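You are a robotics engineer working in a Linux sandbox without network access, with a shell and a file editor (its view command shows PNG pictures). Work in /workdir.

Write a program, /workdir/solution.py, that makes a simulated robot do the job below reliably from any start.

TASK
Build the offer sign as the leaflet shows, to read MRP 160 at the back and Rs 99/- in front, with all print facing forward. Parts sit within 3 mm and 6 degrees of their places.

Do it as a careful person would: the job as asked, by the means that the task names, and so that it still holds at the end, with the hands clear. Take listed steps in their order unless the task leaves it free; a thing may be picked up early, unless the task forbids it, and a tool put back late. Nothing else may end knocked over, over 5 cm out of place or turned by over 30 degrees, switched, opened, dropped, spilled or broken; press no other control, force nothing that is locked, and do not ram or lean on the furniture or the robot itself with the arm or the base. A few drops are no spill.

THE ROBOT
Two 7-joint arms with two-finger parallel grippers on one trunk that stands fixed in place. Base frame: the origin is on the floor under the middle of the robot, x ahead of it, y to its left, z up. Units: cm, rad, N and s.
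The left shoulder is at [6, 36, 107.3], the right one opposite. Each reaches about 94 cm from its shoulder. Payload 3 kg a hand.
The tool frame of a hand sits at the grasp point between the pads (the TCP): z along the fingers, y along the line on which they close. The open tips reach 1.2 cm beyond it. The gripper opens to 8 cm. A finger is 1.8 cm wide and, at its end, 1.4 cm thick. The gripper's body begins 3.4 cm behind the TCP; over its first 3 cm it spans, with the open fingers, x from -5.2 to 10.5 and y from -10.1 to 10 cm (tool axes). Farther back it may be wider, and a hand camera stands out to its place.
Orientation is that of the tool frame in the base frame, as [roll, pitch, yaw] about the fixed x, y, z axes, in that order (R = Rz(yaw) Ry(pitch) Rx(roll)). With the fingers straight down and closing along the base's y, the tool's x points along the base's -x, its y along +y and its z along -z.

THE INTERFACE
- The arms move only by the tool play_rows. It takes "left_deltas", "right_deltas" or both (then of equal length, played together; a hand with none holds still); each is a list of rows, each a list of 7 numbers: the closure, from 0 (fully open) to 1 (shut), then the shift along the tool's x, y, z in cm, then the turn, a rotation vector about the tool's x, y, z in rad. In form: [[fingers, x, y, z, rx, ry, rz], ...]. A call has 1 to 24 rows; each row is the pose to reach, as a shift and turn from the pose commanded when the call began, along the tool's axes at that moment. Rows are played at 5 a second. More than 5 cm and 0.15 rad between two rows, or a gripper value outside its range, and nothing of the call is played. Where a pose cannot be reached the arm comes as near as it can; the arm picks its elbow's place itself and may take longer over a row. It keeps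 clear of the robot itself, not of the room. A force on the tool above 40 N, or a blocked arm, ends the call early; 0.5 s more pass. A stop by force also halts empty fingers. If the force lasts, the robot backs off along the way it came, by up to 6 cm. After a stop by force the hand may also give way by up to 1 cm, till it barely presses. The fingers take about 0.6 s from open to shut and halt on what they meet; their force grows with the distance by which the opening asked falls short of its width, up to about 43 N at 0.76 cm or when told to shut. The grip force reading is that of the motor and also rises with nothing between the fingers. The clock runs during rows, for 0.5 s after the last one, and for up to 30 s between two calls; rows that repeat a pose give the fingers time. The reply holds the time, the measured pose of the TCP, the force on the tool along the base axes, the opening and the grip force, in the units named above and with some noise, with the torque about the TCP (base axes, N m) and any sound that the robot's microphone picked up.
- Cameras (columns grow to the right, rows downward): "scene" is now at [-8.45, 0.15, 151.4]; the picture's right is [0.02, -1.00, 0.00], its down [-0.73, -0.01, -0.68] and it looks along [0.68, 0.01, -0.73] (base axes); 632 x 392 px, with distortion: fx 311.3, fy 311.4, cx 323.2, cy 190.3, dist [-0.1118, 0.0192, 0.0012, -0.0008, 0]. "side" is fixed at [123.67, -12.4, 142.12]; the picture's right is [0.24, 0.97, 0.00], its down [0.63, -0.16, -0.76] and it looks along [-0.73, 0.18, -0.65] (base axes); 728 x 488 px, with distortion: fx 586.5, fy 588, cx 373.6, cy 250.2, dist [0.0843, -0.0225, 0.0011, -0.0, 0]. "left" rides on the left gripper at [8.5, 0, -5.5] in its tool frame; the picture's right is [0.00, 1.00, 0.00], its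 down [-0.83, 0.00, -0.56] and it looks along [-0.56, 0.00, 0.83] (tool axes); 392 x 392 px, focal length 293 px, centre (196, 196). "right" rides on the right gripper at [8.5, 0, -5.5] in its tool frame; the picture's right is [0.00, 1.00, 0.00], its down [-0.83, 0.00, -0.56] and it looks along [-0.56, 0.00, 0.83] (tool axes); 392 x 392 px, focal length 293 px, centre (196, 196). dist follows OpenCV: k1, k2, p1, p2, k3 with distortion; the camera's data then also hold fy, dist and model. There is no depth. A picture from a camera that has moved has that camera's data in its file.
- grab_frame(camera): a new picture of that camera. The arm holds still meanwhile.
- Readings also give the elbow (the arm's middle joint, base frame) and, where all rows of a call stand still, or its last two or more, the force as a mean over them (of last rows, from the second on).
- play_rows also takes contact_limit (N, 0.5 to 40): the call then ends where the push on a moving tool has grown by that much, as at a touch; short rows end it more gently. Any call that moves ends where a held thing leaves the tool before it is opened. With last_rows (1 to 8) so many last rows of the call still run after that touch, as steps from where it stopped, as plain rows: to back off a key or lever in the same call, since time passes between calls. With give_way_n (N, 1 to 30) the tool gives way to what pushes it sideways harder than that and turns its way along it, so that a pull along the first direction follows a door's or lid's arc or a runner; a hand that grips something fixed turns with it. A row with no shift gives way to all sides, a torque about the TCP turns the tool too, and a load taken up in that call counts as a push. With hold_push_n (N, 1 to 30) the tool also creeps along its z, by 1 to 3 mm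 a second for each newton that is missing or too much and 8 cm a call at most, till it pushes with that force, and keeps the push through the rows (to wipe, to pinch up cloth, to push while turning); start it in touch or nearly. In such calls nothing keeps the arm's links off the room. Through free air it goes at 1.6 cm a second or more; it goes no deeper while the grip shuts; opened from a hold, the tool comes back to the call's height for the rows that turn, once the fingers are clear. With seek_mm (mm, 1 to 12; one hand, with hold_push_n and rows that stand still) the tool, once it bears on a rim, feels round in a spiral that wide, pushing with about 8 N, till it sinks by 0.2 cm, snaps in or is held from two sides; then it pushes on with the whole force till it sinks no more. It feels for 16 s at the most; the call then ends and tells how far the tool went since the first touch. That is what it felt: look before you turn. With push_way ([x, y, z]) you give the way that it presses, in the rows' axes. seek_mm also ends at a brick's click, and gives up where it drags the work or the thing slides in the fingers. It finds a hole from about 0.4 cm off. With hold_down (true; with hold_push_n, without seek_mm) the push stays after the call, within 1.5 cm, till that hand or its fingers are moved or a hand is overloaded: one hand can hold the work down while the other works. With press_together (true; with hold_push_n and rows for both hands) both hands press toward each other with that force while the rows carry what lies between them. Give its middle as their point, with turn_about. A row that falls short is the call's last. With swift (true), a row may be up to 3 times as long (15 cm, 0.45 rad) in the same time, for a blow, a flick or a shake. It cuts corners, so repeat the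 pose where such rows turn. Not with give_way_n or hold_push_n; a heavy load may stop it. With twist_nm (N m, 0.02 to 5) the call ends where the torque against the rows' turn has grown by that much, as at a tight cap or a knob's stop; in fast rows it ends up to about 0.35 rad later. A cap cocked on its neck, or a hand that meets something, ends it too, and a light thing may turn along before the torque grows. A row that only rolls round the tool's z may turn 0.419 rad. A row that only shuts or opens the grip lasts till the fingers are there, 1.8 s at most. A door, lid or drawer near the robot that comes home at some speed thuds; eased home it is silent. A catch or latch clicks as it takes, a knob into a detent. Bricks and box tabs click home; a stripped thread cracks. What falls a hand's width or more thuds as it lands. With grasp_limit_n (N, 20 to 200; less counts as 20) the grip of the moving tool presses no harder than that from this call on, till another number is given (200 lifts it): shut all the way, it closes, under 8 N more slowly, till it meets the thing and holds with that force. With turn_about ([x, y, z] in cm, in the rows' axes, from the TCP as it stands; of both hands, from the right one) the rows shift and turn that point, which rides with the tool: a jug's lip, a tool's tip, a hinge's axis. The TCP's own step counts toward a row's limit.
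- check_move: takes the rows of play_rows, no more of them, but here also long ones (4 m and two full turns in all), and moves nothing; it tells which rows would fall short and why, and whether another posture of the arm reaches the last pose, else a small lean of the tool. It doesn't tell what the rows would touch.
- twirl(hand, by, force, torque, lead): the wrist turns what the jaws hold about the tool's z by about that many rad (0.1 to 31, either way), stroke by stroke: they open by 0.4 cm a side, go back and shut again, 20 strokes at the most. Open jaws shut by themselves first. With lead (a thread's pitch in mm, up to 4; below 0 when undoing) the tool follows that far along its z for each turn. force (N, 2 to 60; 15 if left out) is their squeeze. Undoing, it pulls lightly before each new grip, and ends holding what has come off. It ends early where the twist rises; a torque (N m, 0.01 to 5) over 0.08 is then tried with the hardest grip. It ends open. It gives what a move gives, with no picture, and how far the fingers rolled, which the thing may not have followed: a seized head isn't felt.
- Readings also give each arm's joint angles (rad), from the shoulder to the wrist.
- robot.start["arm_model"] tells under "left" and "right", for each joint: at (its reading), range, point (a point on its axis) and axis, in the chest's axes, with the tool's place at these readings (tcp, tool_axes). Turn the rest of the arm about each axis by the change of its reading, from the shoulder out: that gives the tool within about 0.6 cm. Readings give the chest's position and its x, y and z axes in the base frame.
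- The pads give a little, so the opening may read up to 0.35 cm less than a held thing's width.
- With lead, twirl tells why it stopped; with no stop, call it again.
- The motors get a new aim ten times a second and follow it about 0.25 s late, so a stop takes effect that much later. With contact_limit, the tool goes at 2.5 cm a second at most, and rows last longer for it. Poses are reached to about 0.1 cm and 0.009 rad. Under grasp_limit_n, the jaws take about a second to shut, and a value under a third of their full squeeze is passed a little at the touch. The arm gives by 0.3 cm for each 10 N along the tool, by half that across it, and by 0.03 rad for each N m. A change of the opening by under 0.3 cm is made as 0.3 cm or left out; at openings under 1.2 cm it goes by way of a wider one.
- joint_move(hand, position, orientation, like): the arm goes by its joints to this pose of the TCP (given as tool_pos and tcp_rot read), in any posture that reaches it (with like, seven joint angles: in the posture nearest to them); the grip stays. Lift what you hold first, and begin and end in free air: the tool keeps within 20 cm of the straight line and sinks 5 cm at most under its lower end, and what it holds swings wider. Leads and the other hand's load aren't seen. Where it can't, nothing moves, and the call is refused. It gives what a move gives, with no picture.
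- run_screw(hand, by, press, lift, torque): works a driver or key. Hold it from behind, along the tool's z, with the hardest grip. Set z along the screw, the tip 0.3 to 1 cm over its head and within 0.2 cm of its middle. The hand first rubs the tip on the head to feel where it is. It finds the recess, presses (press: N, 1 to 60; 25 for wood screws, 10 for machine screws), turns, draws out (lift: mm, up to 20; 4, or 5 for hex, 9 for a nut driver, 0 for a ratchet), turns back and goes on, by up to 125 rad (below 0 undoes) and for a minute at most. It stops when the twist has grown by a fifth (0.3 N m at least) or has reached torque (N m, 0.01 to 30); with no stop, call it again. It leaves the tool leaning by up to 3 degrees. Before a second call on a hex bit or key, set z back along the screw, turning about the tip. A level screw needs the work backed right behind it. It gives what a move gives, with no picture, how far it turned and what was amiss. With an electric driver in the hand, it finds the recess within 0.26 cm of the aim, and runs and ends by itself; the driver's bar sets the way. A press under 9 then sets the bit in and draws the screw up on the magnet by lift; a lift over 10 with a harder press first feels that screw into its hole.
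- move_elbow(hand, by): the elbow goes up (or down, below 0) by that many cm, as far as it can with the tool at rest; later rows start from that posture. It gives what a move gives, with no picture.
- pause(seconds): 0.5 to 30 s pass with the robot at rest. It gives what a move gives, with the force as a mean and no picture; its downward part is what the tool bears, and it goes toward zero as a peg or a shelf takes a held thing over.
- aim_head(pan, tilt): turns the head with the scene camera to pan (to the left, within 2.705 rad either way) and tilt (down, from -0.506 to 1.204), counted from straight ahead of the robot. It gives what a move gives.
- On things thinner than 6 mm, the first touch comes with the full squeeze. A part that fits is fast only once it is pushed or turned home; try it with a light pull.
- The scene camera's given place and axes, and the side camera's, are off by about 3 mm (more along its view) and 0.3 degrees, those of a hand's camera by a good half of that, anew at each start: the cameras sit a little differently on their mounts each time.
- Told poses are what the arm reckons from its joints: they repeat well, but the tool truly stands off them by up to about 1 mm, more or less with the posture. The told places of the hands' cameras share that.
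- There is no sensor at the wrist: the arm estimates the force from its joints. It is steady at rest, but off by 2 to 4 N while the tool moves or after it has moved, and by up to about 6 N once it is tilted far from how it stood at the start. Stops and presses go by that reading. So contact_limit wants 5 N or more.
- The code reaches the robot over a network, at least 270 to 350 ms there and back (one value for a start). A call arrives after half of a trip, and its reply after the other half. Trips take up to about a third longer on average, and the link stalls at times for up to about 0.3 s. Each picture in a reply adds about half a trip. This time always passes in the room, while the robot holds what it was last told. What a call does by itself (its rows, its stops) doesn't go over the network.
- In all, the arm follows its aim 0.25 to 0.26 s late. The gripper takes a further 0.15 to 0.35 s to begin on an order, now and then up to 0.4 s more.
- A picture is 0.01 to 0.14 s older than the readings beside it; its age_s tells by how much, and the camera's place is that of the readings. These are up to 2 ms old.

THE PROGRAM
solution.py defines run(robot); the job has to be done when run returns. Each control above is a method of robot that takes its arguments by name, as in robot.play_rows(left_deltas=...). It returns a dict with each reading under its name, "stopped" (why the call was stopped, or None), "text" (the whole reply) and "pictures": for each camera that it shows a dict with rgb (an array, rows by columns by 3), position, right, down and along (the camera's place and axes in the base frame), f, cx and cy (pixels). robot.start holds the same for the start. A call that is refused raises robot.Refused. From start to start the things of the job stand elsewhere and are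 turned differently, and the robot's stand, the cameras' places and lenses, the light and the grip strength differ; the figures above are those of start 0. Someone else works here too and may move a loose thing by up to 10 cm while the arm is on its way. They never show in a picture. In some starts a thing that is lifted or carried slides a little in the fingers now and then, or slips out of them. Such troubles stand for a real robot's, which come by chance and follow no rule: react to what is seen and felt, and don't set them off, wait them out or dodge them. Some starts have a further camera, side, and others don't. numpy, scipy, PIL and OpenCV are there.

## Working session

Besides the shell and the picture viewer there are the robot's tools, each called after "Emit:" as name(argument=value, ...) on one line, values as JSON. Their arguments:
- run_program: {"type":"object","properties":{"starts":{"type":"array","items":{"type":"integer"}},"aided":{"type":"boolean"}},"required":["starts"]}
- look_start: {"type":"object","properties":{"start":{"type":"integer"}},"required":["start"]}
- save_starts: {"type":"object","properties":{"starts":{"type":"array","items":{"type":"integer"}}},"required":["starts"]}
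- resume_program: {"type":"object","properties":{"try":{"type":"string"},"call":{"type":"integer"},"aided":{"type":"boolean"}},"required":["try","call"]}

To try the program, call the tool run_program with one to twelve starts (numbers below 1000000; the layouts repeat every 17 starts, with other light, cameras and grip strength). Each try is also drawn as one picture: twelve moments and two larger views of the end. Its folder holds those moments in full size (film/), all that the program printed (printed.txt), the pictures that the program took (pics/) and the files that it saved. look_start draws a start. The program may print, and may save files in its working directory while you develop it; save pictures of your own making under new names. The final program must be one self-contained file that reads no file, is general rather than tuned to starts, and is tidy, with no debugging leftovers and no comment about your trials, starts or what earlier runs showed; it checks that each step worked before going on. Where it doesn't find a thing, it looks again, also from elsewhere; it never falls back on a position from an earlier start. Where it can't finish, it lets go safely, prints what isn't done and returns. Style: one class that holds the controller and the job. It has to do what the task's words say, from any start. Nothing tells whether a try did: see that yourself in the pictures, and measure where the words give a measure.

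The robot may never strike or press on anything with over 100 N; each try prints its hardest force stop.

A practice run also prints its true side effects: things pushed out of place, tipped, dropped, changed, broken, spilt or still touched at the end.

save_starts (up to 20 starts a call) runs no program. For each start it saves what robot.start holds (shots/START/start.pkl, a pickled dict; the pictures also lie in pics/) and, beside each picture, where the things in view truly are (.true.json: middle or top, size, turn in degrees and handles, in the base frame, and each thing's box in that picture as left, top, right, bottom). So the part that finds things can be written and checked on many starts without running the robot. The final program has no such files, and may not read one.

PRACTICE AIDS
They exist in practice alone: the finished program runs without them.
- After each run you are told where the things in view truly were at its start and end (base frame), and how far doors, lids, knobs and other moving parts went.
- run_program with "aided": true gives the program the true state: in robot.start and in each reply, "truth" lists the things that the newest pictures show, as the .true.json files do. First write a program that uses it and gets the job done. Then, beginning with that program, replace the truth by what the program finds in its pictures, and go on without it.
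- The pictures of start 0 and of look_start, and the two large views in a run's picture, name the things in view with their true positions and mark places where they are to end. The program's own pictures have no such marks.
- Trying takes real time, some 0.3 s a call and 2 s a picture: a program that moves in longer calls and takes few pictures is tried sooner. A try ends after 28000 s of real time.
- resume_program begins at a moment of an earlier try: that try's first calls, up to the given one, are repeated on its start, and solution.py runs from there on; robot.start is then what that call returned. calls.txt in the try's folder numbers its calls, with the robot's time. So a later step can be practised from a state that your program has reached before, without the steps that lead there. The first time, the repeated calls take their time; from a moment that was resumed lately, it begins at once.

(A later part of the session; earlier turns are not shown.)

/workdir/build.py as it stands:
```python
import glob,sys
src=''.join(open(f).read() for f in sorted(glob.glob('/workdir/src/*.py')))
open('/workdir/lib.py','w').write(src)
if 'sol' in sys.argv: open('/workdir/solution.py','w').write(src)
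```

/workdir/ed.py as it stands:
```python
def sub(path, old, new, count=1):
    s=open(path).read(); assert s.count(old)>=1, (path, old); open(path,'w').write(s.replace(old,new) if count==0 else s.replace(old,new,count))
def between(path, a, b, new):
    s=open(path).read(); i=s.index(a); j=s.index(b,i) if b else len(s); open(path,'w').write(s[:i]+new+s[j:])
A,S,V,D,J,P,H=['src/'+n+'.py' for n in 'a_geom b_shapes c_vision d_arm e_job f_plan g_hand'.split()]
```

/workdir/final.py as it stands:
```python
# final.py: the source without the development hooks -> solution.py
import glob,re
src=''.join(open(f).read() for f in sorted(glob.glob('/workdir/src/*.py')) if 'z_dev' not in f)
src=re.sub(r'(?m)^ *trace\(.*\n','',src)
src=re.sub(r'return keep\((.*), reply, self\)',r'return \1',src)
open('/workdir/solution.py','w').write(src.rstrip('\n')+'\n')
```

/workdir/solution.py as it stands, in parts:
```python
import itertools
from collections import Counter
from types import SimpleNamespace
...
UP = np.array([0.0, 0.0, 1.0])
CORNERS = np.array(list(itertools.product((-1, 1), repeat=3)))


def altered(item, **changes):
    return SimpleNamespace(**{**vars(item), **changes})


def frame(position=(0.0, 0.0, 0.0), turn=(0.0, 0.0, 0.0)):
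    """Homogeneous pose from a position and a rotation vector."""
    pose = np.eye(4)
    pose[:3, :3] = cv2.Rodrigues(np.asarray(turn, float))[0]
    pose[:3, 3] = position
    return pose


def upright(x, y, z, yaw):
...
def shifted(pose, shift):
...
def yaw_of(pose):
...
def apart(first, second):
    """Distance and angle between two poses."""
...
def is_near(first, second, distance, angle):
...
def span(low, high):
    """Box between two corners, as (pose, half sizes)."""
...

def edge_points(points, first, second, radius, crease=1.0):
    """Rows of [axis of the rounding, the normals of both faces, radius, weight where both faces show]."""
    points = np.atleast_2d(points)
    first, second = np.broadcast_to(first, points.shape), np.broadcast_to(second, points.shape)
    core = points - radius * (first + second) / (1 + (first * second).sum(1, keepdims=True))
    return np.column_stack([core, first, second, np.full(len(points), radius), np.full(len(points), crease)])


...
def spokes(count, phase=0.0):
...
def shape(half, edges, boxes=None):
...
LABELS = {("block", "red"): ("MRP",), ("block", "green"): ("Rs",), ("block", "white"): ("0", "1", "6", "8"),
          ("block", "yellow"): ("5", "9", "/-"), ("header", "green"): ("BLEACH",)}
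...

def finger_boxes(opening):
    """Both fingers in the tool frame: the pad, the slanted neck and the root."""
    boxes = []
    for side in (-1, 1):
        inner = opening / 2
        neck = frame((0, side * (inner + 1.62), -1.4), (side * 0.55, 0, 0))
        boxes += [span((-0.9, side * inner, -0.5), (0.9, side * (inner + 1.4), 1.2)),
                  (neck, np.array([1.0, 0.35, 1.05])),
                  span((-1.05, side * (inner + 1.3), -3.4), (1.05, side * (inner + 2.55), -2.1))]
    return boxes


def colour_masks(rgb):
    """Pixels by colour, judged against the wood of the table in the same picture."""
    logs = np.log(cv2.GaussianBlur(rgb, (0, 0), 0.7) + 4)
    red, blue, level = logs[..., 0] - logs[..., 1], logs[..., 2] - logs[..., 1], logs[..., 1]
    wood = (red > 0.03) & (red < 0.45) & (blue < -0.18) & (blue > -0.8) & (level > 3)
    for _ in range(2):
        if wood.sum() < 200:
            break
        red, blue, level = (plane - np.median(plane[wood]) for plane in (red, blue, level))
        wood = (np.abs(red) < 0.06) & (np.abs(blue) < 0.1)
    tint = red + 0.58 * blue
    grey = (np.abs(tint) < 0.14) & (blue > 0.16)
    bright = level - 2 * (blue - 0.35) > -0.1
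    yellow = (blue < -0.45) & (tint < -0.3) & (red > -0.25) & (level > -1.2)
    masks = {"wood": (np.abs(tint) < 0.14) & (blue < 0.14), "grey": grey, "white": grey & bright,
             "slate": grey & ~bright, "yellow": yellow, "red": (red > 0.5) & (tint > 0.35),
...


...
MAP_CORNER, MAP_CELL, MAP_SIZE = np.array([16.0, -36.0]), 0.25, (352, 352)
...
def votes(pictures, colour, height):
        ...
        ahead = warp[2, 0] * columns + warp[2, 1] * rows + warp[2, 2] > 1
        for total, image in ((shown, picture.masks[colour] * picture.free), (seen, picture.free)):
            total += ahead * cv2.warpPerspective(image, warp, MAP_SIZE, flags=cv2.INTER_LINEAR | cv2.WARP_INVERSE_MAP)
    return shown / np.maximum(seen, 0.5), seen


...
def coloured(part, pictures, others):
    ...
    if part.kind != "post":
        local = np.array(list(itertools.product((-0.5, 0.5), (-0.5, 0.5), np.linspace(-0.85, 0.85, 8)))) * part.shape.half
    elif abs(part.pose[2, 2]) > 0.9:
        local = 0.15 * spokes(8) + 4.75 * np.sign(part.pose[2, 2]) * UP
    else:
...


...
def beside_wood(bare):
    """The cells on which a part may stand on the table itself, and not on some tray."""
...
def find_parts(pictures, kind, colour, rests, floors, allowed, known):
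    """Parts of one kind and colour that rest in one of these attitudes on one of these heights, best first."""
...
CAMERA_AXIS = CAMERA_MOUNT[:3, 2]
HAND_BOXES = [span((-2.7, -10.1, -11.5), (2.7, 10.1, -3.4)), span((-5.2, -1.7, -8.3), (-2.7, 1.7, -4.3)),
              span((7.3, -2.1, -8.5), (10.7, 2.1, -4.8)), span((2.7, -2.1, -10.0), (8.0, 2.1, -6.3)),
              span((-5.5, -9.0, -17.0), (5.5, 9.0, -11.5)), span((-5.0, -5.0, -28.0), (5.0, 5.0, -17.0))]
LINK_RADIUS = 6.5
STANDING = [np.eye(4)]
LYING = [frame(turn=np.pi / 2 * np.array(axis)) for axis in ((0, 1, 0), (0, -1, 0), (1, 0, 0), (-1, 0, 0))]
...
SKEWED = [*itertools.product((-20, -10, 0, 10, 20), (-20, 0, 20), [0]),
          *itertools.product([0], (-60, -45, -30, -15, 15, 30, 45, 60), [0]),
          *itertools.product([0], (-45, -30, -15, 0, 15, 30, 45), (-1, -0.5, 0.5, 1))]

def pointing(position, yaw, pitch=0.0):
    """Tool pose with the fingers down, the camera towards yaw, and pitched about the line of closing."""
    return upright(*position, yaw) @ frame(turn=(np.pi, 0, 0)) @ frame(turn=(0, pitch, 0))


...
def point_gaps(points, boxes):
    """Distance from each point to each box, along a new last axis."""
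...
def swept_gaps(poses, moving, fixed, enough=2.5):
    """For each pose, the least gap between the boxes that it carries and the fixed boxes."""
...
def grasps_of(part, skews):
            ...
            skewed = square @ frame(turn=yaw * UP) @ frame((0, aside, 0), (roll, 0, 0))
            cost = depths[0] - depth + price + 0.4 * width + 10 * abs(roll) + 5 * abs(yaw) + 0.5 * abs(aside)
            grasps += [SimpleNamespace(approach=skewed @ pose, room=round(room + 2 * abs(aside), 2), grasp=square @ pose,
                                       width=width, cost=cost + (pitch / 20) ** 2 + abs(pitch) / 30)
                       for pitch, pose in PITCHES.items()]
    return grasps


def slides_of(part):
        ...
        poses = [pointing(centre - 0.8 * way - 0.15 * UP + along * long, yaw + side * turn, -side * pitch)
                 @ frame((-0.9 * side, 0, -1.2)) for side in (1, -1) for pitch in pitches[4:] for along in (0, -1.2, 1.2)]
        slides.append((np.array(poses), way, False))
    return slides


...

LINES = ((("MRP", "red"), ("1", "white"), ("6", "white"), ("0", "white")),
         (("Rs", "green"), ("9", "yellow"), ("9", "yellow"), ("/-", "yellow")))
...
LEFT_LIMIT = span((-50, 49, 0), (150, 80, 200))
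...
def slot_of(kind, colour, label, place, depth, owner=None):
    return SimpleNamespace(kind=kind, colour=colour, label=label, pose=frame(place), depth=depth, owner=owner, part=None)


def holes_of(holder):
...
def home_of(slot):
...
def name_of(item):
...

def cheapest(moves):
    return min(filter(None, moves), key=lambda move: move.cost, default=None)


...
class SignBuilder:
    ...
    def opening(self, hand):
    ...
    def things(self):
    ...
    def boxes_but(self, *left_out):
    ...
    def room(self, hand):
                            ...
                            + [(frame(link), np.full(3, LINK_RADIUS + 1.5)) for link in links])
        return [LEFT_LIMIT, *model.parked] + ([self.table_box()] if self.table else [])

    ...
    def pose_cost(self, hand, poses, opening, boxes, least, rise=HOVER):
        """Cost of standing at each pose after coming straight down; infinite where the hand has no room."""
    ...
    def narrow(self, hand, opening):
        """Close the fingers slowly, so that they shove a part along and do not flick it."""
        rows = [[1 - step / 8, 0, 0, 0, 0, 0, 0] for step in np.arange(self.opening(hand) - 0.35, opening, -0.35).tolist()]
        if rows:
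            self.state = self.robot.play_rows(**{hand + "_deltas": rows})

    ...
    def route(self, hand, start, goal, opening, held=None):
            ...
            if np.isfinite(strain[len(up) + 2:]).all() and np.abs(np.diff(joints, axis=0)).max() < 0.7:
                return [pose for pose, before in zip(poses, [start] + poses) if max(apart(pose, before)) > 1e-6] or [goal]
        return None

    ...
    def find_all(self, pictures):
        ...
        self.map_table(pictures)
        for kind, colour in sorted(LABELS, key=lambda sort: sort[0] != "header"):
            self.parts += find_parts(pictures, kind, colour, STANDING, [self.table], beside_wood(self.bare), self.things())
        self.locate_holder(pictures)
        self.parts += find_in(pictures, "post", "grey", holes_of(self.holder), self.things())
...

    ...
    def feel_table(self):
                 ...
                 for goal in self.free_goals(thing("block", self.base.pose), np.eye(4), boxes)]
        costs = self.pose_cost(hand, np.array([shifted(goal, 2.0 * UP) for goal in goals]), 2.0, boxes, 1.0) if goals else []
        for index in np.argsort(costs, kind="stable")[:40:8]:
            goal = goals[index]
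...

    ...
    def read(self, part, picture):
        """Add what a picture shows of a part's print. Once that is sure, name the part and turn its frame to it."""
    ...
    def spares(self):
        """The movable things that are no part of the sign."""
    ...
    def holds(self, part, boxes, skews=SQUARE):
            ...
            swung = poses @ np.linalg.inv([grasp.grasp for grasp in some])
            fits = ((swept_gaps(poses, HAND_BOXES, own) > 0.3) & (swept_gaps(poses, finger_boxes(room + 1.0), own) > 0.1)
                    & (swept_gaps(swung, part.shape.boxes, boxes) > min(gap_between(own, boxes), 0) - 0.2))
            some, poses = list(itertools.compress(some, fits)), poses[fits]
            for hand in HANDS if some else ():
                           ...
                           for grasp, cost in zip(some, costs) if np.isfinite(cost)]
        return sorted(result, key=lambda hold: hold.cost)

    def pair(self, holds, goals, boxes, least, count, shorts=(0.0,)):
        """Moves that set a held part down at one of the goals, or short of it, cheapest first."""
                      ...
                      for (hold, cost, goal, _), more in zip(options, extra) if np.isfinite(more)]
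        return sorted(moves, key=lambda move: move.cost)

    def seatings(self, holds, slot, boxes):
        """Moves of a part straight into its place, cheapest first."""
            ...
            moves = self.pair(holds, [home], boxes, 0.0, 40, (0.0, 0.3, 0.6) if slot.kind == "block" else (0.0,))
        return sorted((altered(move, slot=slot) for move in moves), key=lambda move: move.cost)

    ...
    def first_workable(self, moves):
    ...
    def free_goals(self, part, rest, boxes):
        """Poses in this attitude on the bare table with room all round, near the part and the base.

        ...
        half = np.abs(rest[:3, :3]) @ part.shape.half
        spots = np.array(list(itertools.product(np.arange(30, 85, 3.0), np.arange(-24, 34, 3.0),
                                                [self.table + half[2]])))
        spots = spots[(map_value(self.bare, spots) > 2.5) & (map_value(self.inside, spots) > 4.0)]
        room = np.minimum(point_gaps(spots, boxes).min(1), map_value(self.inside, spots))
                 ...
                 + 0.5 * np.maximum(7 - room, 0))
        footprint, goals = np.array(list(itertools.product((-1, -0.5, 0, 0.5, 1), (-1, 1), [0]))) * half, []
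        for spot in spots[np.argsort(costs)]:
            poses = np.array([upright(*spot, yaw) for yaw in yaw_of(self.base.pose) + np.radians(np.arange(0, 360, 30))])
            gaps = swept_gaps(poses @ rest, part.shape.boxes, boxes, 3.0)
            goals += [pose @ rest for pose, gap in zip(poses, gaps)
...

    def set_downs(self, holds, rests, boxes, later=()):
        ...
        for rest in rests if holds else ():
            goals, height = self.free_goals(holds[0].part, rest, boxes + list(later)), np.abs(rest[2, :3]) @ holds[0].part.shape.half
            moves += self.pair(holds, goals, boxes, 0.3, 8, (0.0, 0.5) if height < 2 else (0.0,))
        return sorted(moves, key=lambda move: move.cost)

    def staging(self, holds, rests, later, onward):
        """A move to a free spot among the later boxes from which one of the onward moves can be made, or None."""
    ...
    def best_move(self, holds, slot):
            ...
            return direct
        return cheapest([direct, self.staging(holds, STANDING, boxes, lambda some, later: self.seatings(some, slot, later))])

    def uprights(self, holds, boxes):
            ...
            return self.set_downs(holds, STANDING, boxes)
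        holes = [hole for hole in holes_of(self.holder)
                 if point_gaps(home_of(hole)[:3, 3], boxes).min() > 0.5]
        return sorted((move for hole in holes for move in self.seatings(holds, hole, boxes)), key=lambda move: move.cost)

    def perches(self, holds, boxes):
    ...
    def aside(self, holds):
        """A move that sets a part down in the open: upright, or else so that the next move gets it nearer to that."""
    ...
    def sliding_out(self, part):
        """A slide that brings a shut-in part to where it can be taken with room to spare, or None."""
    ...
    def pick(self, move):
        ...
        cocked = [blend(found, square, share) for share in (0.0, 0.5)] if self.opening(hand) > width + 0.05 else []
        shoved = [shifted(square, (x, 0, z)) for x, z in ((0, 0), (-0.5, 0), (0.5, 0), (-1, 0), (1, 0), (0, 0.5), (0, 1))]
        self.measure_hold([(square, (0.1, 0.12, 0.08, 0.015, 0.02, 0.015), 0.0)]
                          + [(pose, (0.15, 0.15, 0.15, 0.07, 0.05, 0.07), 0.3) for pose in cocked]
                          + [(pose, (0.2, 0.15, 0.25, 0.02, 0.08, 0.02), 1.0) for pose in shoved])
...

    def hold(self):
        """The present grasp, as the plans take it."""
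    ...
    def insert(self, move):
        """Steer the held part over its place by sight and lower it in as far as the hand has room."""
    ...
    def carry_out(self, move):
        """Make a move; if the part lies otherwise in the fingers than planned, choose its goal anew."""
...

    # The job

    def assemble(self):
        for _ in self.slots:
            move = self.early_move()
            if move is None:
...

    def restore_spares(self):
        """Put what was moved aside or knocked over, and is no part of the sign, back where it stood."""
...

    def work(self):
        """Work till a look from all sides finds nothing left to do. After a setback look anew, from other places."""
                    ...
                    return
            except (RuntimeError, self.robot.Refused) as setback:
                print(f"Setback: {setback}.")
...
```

```bash
cd /workdir && cat > /tmp/e4.py <<'EOF'
import sys; sys.path.insert(0,'/workdir')
from ed import *
sub(V,'''        local = np.array(list(itertools.product((-0.5, 0.5), (-0.5, 0.5), np.linspace(-0.85, 0.85, 8)))) * part.shape.half
''','''        local = grid((-0.5, 0.5), (-0.5, 0.5), np.linspace(-0.85, 0.85, 8)) * part.shape.half
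''')
sub(A,'''CORNERS = np.array(list(itertools.product((-1, 1), repeat=3)))


def altered(item, **changes):
    return SimpleNamespace(**{**vars(item), **changes})
''','''CORNERS = np.array(list(itertools.product((-1, 1), repeat=3)))


# Geometry: poses are 4 x 4 matrices, boxes are pairs of a pose and half sizes


def altered(item, **changes):
    return SimpleNamespace(**{**vars(item), **changes})


def grid(xs, ys, zs):
    return np.array(list(itertools.product(xs, ys, zs)))
''')
sub(A,'import itertools\n','''"""Builds the offer sign: MRP 160 in the back row, Rs 99/- in front, then the two posts and the header.

The hands' cameras find and read the parts. Each move is planned against boxes around all known things, steered by
sight and checked afterwards. After a setback the robot looks at the whole table again and goes on from what it sees.
Lengths are in cm and angles in rad, in the base frame.
"""
import itertools
''')
sub(S,'def edge_points(','# The things of the job: their edges, boxes and print\n\n\ndef edge_points(')
sub(V,'def colour_masks(','# Seeing\n\n\ndef colour_masks(')
sub(D,'def finger_boxes(','# The hand and the arm\n\n\ndef finger_boxes(')
sub(J,'LINES = (','# The job\n\nLINES = (')
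sub(H,'    # The job\n','    # Building\n')
sub(D,'''            cost = depths[0] - depth + price + 0.4 * width + 10 * abs(roll) + 5 * abs(yaw) + 0.5 * abs(aside)
            grasps += [SimpleNamespace(approach=skewed @ pose, room=round(room + 2 * abs(aside), 2), grasp=square @ pose,
                                       width=width, cost=cost + (pitch / 20) ** 2 + abs(pitch) / 30)
''','''            cost = depths[0] - depth + price + 0.4 * width + 10 * abs(roll) + 5 * abs(yaw) + 0.5 * abs(aside)
            room = round(room + 2 * abs(aside), 2)
            grasps += [SimpleNamespace(approach=skewed @ pose, room=room, grasp=square @ pose, width=width,
                                       cost=cost + (pitch / 20) ** 2 + abs(pitch) / 30)
''')
sub(D,'''                 @ frame((-0.9 * side, 0, -1.2)) for side in (1, -1) for pitch in pitches[4:] for along in (0, -1.2, 1.2)]
''','''                 @ frame((-0.9 * side, 0, -1.2))
                 for side in (1, -1) for pitch in pitches[4:] for along in (0, -1.2, 1.2)]
''')
sub(J,'''    return SimpleNamespace(kind=kind, colour=colour, label=label, pose=frame(place), depth=depth, owner=owner, part=None)
''','''    """A place for a part on its owner, the base or the holder."""
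    return SimpleNamespace(kind=kind, colour=colour, label=label, pose=frame(place), depth=depth, owner=owner,
                           part=None)
''')
sub(J,'''        rows = [[1 - step / 8, 0, 0, 0, 0, 0, 0] for step in np.arange(self.opening(hand) - 0.35, opening, -0.35).tolist()]
''','''        steps = np.arange(self.opening(hand) - 0.35, opening, -0.35).tolist()
        rows = [[1 - step / 8, 0, 0, 0, 0, 0, 0] for step in steps]
''')
sub(J,'''                return [pose for pose, before in zip(poses, [start] + poses) if max(apart(pose, before)) > 1e-6] or [goal]
''','''                steps = zip(poses, [start] + poses)
                return [pose for pose, before in steps if not is_near(pose, before, 1e-6, 1e-6)] or [goal]
''')
sub(J,'''        for kind, colour in sorted(LABELS, key=lambda sort: sort[0] != "header"):
            self.parts += find_parts(pictures, kind, colour, STANDING, [self.table], beside_wood(self.bare), self.things())
''','''        allowed = beside_wood(self.bare)
        for kind, colour in sorted(LABELS, key=lambda sort: sort[0] != "header"):
            self.parts += find_parts(pictures, kind, colour, STANDING, [self.table], allowed, self.things())
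''')
sub(J,'''        costs = self.pose_cost(hand, np.array([shifted(goal, 2.0 * UP) for goal in goals]), 2.0, boxes, 1.0) if goals else []
''','''        if not goals:
            return None
        costs = self.pose_cost(hand, np.array([shifted(goal, 2.0 * UP) for goal in goals]), 2.0, boxes, 1.0)
''')
sub(P,'''            fits = ((swept_gaps(poses, HAND_BOXES, own) > 0.3) & (swept_gaps(poses, finger_boxes(room + 1.0), own) > 0.1)
''','''            fits = ((swept_gaps(poses, HAND_BOXES, own) > 0.3)
                    & (swept_gaps(poses, finger_boxes(room + 1.0), own) > 0.1)
''')
sub(P,'''        spots = np.array(list(itertools.product(np.arange(30, 85, 3.0), np.arange(-24, 34, 3.0),
                                                [self.table + half[2]])))
''','''        spots = grid(np.arange(30, 85, 3.0), np.arange(-24, 34, 3.0), [self.table + half[2]])
''')
sub(P,'''        footprint, goals = np.array(list(itertools.product((-1, -0.5, 0, 0.5, 1), (-1, 1), [0]))) * half, []
''','''        footprint, goals = grid((-1, -0.5, 0, 0.5, 1), (-1, 1), [0]) * half, []
''')
sub(P,'''            poses = np.array([upright(*spot, yaw) for yaw in yaw_of(self.base.pose) + np.radians(np.arange(0, 360, 30))])
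''','''            poses = np.array([upright(*spot, yaw) for yaw in yaw_of(self.base.pose) + round_turn(30)])
''')
sub(A,'''def frame(position''','''def round_turn(step):
    """Angles all the way round, so many degrees apart."""
    return np.radians(np.arange(0, 360, step))


def frame(position''')
import re
for f in (V,D,J,P,H):
    s=open(f).read(); s=re.sub(r'np\.radians\((?:np\.arange|range)\(0, 360, (\d+)\)\)',r'round_turn(\1)',s); open(f,'w').write(s)
sub(P,'''            goals, height = self.free_goals(holds[0].part, rest, boxes + list(later)), np.abs(rest[2, :3]) @ holds[0].part.shape.half
            moves += self.pair(holds, goals, boxes, 0.3, 8, (0.0, 0.5) if height < 2 else (0.0,))
''','''            goals = self.free_goals(holds[0].part, rest, boxes + list(later))
            low = np.abs(rest[2, :3]) @ holds[0].part.shape.half < 2
            moves += self.pair(holds, goals, boxes, 0.3, 8, (0.0, 0.5) if low else (0.0,))
''')
sub(P,'''        return cheapest([direct, self.staging(holds, STANDING, boxes, lambda some, later: self.seatings(some, slot, later))])
''','''        staged = self.staging(holds, STANDING, boxes, lambda some, later: self.seatings(some, slot, later))
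        return cheapest([direct, staged])
''')
sub(P,'''        holes = [hole for hole in holes_of(self.holder)
                 if point_gaps(home_of(hole)[:3, 3], boxes).min() > 0.5]
        return sorted((move for hole in holes for move in self.seatings(holds, hole, boxes)), key=lambda move: move.cost)
''','''        holes = [hole for hole in holes_of(self.holder) if point_gaps(home_of(hole)[:3, 3], boxes).min() > 0.5]
        return by_cost(move for hole in holes for move in self.seatings(holds, hole, boxes))
''')
sub(J,'''def cheapest(moves):''','''def by_cost(moves):
    return sorted(moves, key=lambda move: move.cost)


def cheapest(moves):''')
sub(P,'sorted(result, key=lambda hold: hold.cost)','by_cost(result)')
sub(P,'sorted(moves, key=lambda move: move.cost)','by_cost(moves)',0)
sub(P,'sorted((altered(move, slot=slot) for move in moves), key=lambda move: move.cost)','by_cost(altered(move, slot=slot) for move in moves)')
sub(H,'''        shoved = [shifted(square, (x, 0, z)) for x, z in ((0, 0), (-0.5, 0), (0.5, 0), (-1, 0), (1, 0), (0, 0.5), (0, 1))]
''','''        shoved = [shifted(square, (x, 0, z))
                  for x, z in ((0, 0), (-0.5, 0), (0.5, 0), (-1, 0), (1, 0), (0, 0.5), (0, 1))]
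''')
between(H,'    def restore_spares(self):','    def work(self):','''    def way_home(self, item, stand):
        """The next move that brings a spare thing back to its stand, if that is known, or else upright; or None."""
        boxes = self.boxes_but(item)
        holds = self.holds(item, boxes) or self.holds(item, boxes, SKEWED)
        goals = [shifted(stand, shift) for shift in (0 * UP, *(2 * spokes(8)))] if stand is not None else []
        goals = [goal for goal in goals if swept_gaps(goal[None], item.shape.boxes, boxes)[0] > 0.3]
        moves = self.pair(holds, goals[:1], boxes, 0.2, 40) or self.pair(holds, goals, boxes, 0.2, 40)
        move = self.first_workable(moves)
        if move or item.pose[2, 2] > 0.9:
            return move
        return self.aside(holds) or self.sliding_out(item)

    def restore_spares(self):
        """Put what was moved aside or knocked over, and is no part of the sign, back where it stood."""
        for item in self.spares():
            for _ in range(4):
                stand = self.stands.get(name_of(item))
                if item.pose[2, 2] > 0.9 and (stand is None or is_near(item.pose, stand, 3.0, 0.3)):
                    break
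                move = self.way_home(item, stand)
                if move is None:
                    print(f"The {name_of(item)} cannot be put back.")
                    break
                self.carry_out(move)

''')
sub(H,'''    def assemble(self):
''','''    def assemble(self):
        """Take what the sign would shut in out of its way, then fill the places in the leaflet's order."""
''')
EOF
python /tmp/e4.py && python final.py && awk 'length>120{print FILENAME": "FNR": "$0}' solution.py; python - <<'EOF'
import ast,re
s=open('/workdir/solution.py').read(); t=ast.parse(s)
names=[n.id for n in ast.walk(t) if isinstance(n,ast.Name) and isinstance(n.ctx,ast.Load)]+[n.attr for n in ast.walk(t) if isinstance(n,ast.Attribute) and isinstance(n.ctx,ast.Load)]
for n in ast.walk(t):
    if isinstance(n,ast.FunctionDef):
        if n.name not in names and n.name not in('run','__init__'): print('unused def',n.name)
        loads={m.id for m in ast.walk(n) if isinstance(m,ast.Name) and isinstance(m.ctx,ast.Load)}
        for m in ast.walk(n):
            if isinstance(m,ast.Name) and isinstance(m.ctx,ast.Store) and m.id not in loads and m.id!='_': print('unused var',n.name,m.id)
        for a in n.args.args:
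            if a.arg not in loads and a.arg!='self': print('unused arg',n.name,a.arg)
for n in t.body:
    if isinstance(n,ast.Assign):
        for m in ast.walk(n):
            if isinstance(m,ast.Name) and isinstance(m.ctx,ast.Store) and m.id not in names: print('unused const',m.id)
import builtins
defined={m.id for m in ast.walk(t) if isinstance(m,ast.Name) and isinstance(m.ctx,ast.Store)}|{m.name for m in ast.walk(t) if isinstance(m,(ast.FunctionDef,ast.ClassDef,ast.ExceptHandler))}|{a.arg for a in ast.walk(t) if isinstance(a,ast.arg)}|set(dir(builtins))|{'itertools','Counter','SimpleNamespace','cv2','np','ndimage','Rotation'}
print('undefined',{n.id for n in ast.walk(t) if isinstance(n,ast.Name)}-defined)
print(re.findall(r'\n\n\n\n+',s), len(s.splitlines()))
EOF
grep -n -B3 -A3 -E '^# (The|Seeing|Geometry)' solution.py | head -90; grep -n "grid\b" solution.py
```

```text
unused var votes total
unused var votes total
undefined set()
[] 1999
168-    return SimpleNamespace(half=half, boxes=boxes or [span(-half, half)], edges=edges)
169-
170-
171:# The base, about its middle: y and top of the back and the front row, x of the sockets, the post holes.
172-ROWS = ((0.45, 2.9), (-4.15, -0.9))
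173-COLUMNS = (-6.6, -2.2, 2.2, 6.6)
174-RISER, HOLE_Y, HOLES_X = -1.15, 4.25, (-7.0, 7.0)
175:# The leaflet's slanted board, about the middle of the leaflet and its foot.
176-BOARD = frame((0, -2.55, 0.1), (1.07, 0, 0))
177-
178-SHAPES = {
--
294-    return result
295-
296-
297:# The map of the work area: its corner, its cell and its number of cells along x and y.
298-MAP_CORNER, MAP_CELL, MAP_SIZE = np.array([16.0, -36.0]), 0.25, (352, 352)
299-
300-
--
998-         "left": ((40, 20, 112, -90), (58, 14, 112, 180), (88, 14, 112, 180), (76, 24, 112, -90), (62, 12, 112, 0))}
999-LEFT_LIMIT = span((-50, 49, 0), (150, 80, 200))
1000-OFFSETS = ((0, 0, 0), (-2, 2, -3), (2, -2, -3), (-2, -2, 2), (2, 2, -5))
1001:# The hand's height over its work, the opening of fingers that push, and a height above all loose things.
1002-HOVER, SHUT, CLEAR = 6.0, 0.3, 11.0
1003-
1004-
541:    return np.stack(np.meshgrid(*(np.arange(size) for size in MAP_SIZE)), -1) * MAP_CELL + MAP_CORNER
757:    """Ink of a print on a grid over the face."""
770:    x, z = np.meshgrid(np.arange(0.25 - half[0], half[0] - 0.22, 0.05), np.arange(0.3 - half[2], half[2] - 0.27, 0.05))Traceback (most recent call last):
  File "/tmp/e4.py", line 34, in <module>
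    sub(D,'def finger_boxes(','# The hand and the arm\n\n\ndef finger_boxes(')
    ~~~^^^^^^^^^^^^^^^^^^^^^^^^^^^^^^^^^^^^^^^^^^^^^^^^^^^^^^^^^^^^^^^^^^^^^^^
  File "/workdir/ed.py", line 2, in sub
    s=open(path).read(); assert s.count(old)>=1, (path, old); open(path,'w').write(s.replace(old,new) if count==0 else s.replace(old,new,count))
                                ^^^^^^^^^^^^^^^
AssertionError: ('src/d_arm.py', 'def finger_boxes(')
```

```bash
cd /workdir && head -5 src/d_arm.py && python - <<'EOF'
s=open('/tmp/e4.py').read()
i=s.index("sub(V,'''        local"); j=s.index("sub(D,'def finger_boxes(")
s=s[:i]+s[j:].replace("sub(D,'def finger_boxes(","sub(S,'def finger_boxes(")
open('/tmp/e4b.py','w').write(s)
EOF
python /tmp/e4b.py && python final.py && awk 'length>120{print FILENAME": "FNR": "$0}' solution.py; cat > lint.py <<'EOF'
import ast,re
s=open('/workdir/solution.py').read(); t=ast.parse(s)
names=[n.id for n in ast.walk(t) if isinstance(n,ast.Name) and isinstance(n.ctx,ast.Load)]+[n.attr for n in ast.walk(t) if isinstance(n,ast.Attribute) and isinstance(n.ctx,ast.Load)]
for n in ast.walk(t):
    if isinstance(n,ast.FunctionDef):
        if n.name not in names and n.name not in('run','__init__'): print('unused def',n.name)
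        loads={m.id for m in ast.walk(n) if isinstance(m,ast.Name) and isinstance(m.ctx,ast.Load)}
        for m in ast.walk(n):
            if isinstance(m,ast.Name) and isinstance(m.ctx,ast.Store) and m.id not in loads and m.id!='_': print('unused var',n.name,m.id)
        for a in n.args.args:
            if a.arg not in loads and a.arg!='self': print('unused arg',n.name,a.arg)
for n in t.body:
    if isinstance(n,ast.Assign):
        for m in ast.walk(n):
            if isinstance(m,ast.Name) and isinstance(m.ctx,ast.Store) and m.id not in names: print('unused const',m.id)
import builtins
defined={m.id for m in ast.walk(t) if isinstance(m,ast.Name) and isinstance(m.ctx,ast.Store)}|{m.name for m in ast.walk(t) if isinstance(m,(ast.FunctionDef,ast.ClassDef,ast.ExceptHandler))}|{a.arg for a in ast.walk(t) if isinstance(a,ast.arg)}|set(dir(builtins))|{'itertools','Counter','SimpleNamespace','cv2','np','ndimage','Rotation'}
print('undefined',{n.id for n in ast.walk(t) if isinstance(n,ast.Name)}-defined)
print(re.findall(r'\n\n\n\n+',s), len(s.splitlines()), [i+1 for i,l in enumerate(s.splitlines()) if len(l)>120])
EOF
python lint.py; grep -n -B3 -A3 -E '^# (The things|The hand and|The job|Seeing|Geometry)' solution.py | cut -c1-100
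```

```text
CAMERA_PLACE, CAMERA_DIP = np.array([8.5, 0.0, -5.5]), np.radians(55.8)
CAMERA_MOUNT = frame(CAMERA_PLACE, (0, CAMERA_DIP - np.pi / 2, 0)) @ frame(turn=np.pi / 2 * UP)
CAMERA_AXIS = CAMERA_MOUNT[:3, 2]
unused var votes total
unused var votes total
undefined set()
[] 2052 []
18-CORNERS = np.array(list(itertools.product((-1, 1), repeat=3)))
19-
20-
21:# Geometry: poses are 4 x 4 matrices, boxes are pairs of a pose and half sizes
22-
23-
24-def altered(item, **changes):
--
115-    return np.maximum(np.maximum(along_a.max(1), along_b.max(1)), crossed.max((1, 2)))
116-
117-
118:# The things of the job: their edges, boxes and print
119-
120-
121-def edge_points(points, first, second, radius, crease=1.0):
--
236-    return [(item.pose @ pose, half) for item in things for pose, half in item.shape.boxes]
237-
238-
239:# The hand and the arm
240-
241-
242-def finger_boxes(opening):
--
251-    return boxes
252-
253-
254:# Seeing
255-
256-
257-def colour_masks(rgb):
--
1018-    return min(RESTS, key=lambda rest: -rest[2, index] * pose[2, index])
1019-
1020-
1021:# The job
1022-
1023-LINES = ((("MRP", "red"), ("1", "white"), ("6", "white"), ("0", "white")),
1024-         (("Rs", "green"), ("9", "yellow"), ("9", "yellow"), ("/-", "yellow")))
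```

```bash
cd /workdir && cat > /tmp/e5.py <<'EOF'
import sys; sys.path.insert(0,'/workdir')
from ed import *
s=open(S).read(); i=s.index('\n\n# The hand and the arm'); tail=s[i:]; open(S,'w').write(s[:i])
body=tail[tail.index('def finger_boxes'):]
d=open(D).read(); d='\n\n# The hand and the arm\n\n'+d.lstrip('\n').replace('def pointing(',body.rstrip('\n')+'\n\n\ndef pointing(',1); open(D,'w').write(d)
sub(V,'''        for total, image in ((shown, picture.masks[colour] * picture.free), (seen, picture.free)):
            total += ahead * cv2.warpPerspective(image, warp, MAP_SIZE, flags=cv2.INTER_LINEAR | cv2.WARP_INVERSE_MAP)
''','''        flags = cv2.INTER_LINEAR | cv2.WARP_INVERSE_MAP
        shown += ahead * cv2.warpPerspective(picture.masks[colour] * picture.free, warp, MAP_SIZE, flags=flags)
        seen += ahead * cv2.warpPerspective(picture.free, warp, MAP_SIZE, flags=flags)
''')
sub(H,'except (RuntimeError, self.robot.Refused) as setback:','except (RuntimeError, ValueError, self.robot.Refused) as setback:',0)
sub(J,'''LEFT_LIMIT = span((-50, 49, 0), (150, 80, 200))
OFFSETS =''','''# The wall to the robot's left, and how the places to look from are shifted from one look round to the next.
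WALL = span((-50, 49, 0), (150, 80, 200))
OFFSETS =''')
sub(J,'LEFT_LIMIT','WALL')
sub(J,'LINES = (','# The sign\'s back and front row from left to right, and where each hand waits.\nLINES = (')
sub(D,'''HAND_BOXES = [''','''# The gripper's body, its camera and the wrist, in the tool frame.
HAND_BOXES = [''')
sub(D,'''STANDING = [''','''# The attitudes in which a part can rest, and the pitches with which the fingers may take it.
STANDING = [''')
EOF
python /tmp/e5.py && python final.py && python lint.py && python build.py && python -c "import solution" && sed -n 1,30p solution.py && grep -n -A32 '^# The hand and the arm' solution.py | cut -c1-125 && OMP_NUM_THREADS=1 python plan1.py 3 12 | cut -c1-300
```

```text
undefined set()
[] 2056 []
"""Builds the offer sign: MRP 160 in the back row, Rs 99/- in front, then the two posts and the header.

The hands' cameras find and read the parts. Each move is planned against boxes around all known things, steered by
sight and checked afterwards. After a setback the robot looks at the whole table again and goes on from what it sees.
Lengths are in cm and angles in rad, in the base frame.
"""
import itertools
from collections import Counter
from types import SimpleNamespace

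import cv2
import numpy as np
from scipy import ndimage
from scipy.spatial.transform import Rotation

HANDS = ("left", "right")
UP = np.array([0.0, 0.0, 1.0])
CORNERS = np.array(list(itertools.product((-1, 1), repeat=3)))


# Geometry: poses are 4 x 4 matrices, boxes are pairs of a pose and half sizes


def altered(item, **changes):
    return SimpleNamespace(**{**vars(item), **changes})


def grid(xs, ys, zs):
    return np.array(list(itertools.product(xs, ys, zs)))

811:# The hand and the arm
812-
813-CAMERA_PLACE, CAMERA_DIP = np.array([8.5, 0.0, -5.5]), np.radians(55.8)
814-CAMERA_MOUNT = frame(CAMERA_PLACE, (0, CAMERA_DIP - np.pi / 2, 0)) @ frame(turn=np.pi / 2 * UP)
815-CAMERA_AXIS = CAMERA_MOUNT[:3, 2]
816-# The gripper's body, its camera and the wrist, in the tool frame.
817-HAND_BOXES = [span((-2.7, -10.1, -11.5), (2.7, 10.1, -3.4)), span((-5.2, -1.7, -8.3), (-2.7, 1.7, -4.3)),
818-              span((7.3, -2.1, -8.5), (10.7, 2.1, -4.8)), span((2.7, -2.1, -10.0), (8.0, 2.1, -6.3)),
819-              span((-5.5, -9.0, -17.0), (5.5, 9.0, -11.5)), span((-5.0, -5.0, -28.0), (5.0, 5.0, -17.0))]
820-LINK_RADIUS = 6.5
821-# The attitudes in which a part can rest, and the pitches with which the fingers may take it.
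822-STANDING = [np.eye(4)]
823-LYING = [frame(turn=np.pi / 2 * np.array(axis)) for axis in ((0, 1, 0), (0, -1, 0), (1, 0, 0), (-1, 0, 0))]
824-RESTS = STANDING + LYING + [HALF_TURNS[1]]
825-PITCHES = {pitch: frame(turn=(0, np.radians(pitch), 0)) for pitch in range(-40, 61, 10)}
826-# How open pads may stand off a part: by a roll and a yaw in degrees, and by a share of their travel.
827-SQUARE = [(0, 0, 0)]
828-SKEWED = [*itertools.product((-20, -10, 0, 10, 20), (-20, 0, 20), [0]),
829-          *itertools.product([0], (-60, -45, -30, -15, 15, 30, 45, 60), [0]),
830-          *itertools.product([0], (-45, -30, -15, 0, 15, 30, 45), (-1, -0.5, 0.5, 1))]
831-
832-
833-def finger_boxes(opening):
834-    """Both fingers in the tool frame: the pad, the slanted neck and the root."""
835-    boxes = []
836-    for side in (-1, 1):
837-        inner = opening / 2
838-        neck = frame((0, side * (inner + 1.62), -1.4), (side * 0.55, 0, 0))
839-        boxes += [span((-0.9, side * inner, -0.5), (0.9, side * (inner + 1.4), 1.2)),
840-                  (neck, np.array([1.0, 0.35, 1.05])),
841-                  span((-1.05, side * (inner + 1.3), -3.4), (1.05, side * (inner + 2.55), -2.1))]
842-    return boxes
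843-
3  MRP:r0/w1.8/c0.7 1:r0/w1.8/c1.0 6:l0/w1.8/c2.5 *0:r10/w1.8/c5.1 0:r0/w1.8/c0.7 Rs:l0/w2.8/c2.2 9:l0/w1.8/c3.8 9:r0/w1.8/c4.2 /-:r0/w1.8/c3.8 post:l0/w1.2/c0.9 post:l0/w1.2/c0.5 BLEACH:r0/w2.4/c2.0 t14
12  MRP:r0/w1.8/c0.8 1:r0/w1.8/c0.7 6:r0/w1.8/c0.7 0:l0/w1.8/c1.2 Rs:l0/w2.8/c3.0 9:l0/w1.8/c4.0 9:r0/w1.8/c4.2 /-:r0/w1.8/c3.8 post:r0/w1.2/c0.6 post:l0/w1.2/c0.9 BLEACH:r0/w2.4/c2.3 t8
```

```bash
cd /workdir && python - <<'EOF'
from ed import *
sub(J,"# The wall to the robot's left, and how the places to look from are shifted from one look round to the next.\nWALL =","# How far left the arms may go, since a wall stands there.\nLEFT_LIMIT =")
sub(J,"OFFSETS = (","# How the places to look from are shifted from one look round to the next.\nOFFSETS = (")
sub(J,"[WALL,","[LEFT_LIMIT,")
EOF
python final.py && python lint.py && cp solution.py final_v1.py
```

```text
undefined set()
[] 2057 []
```

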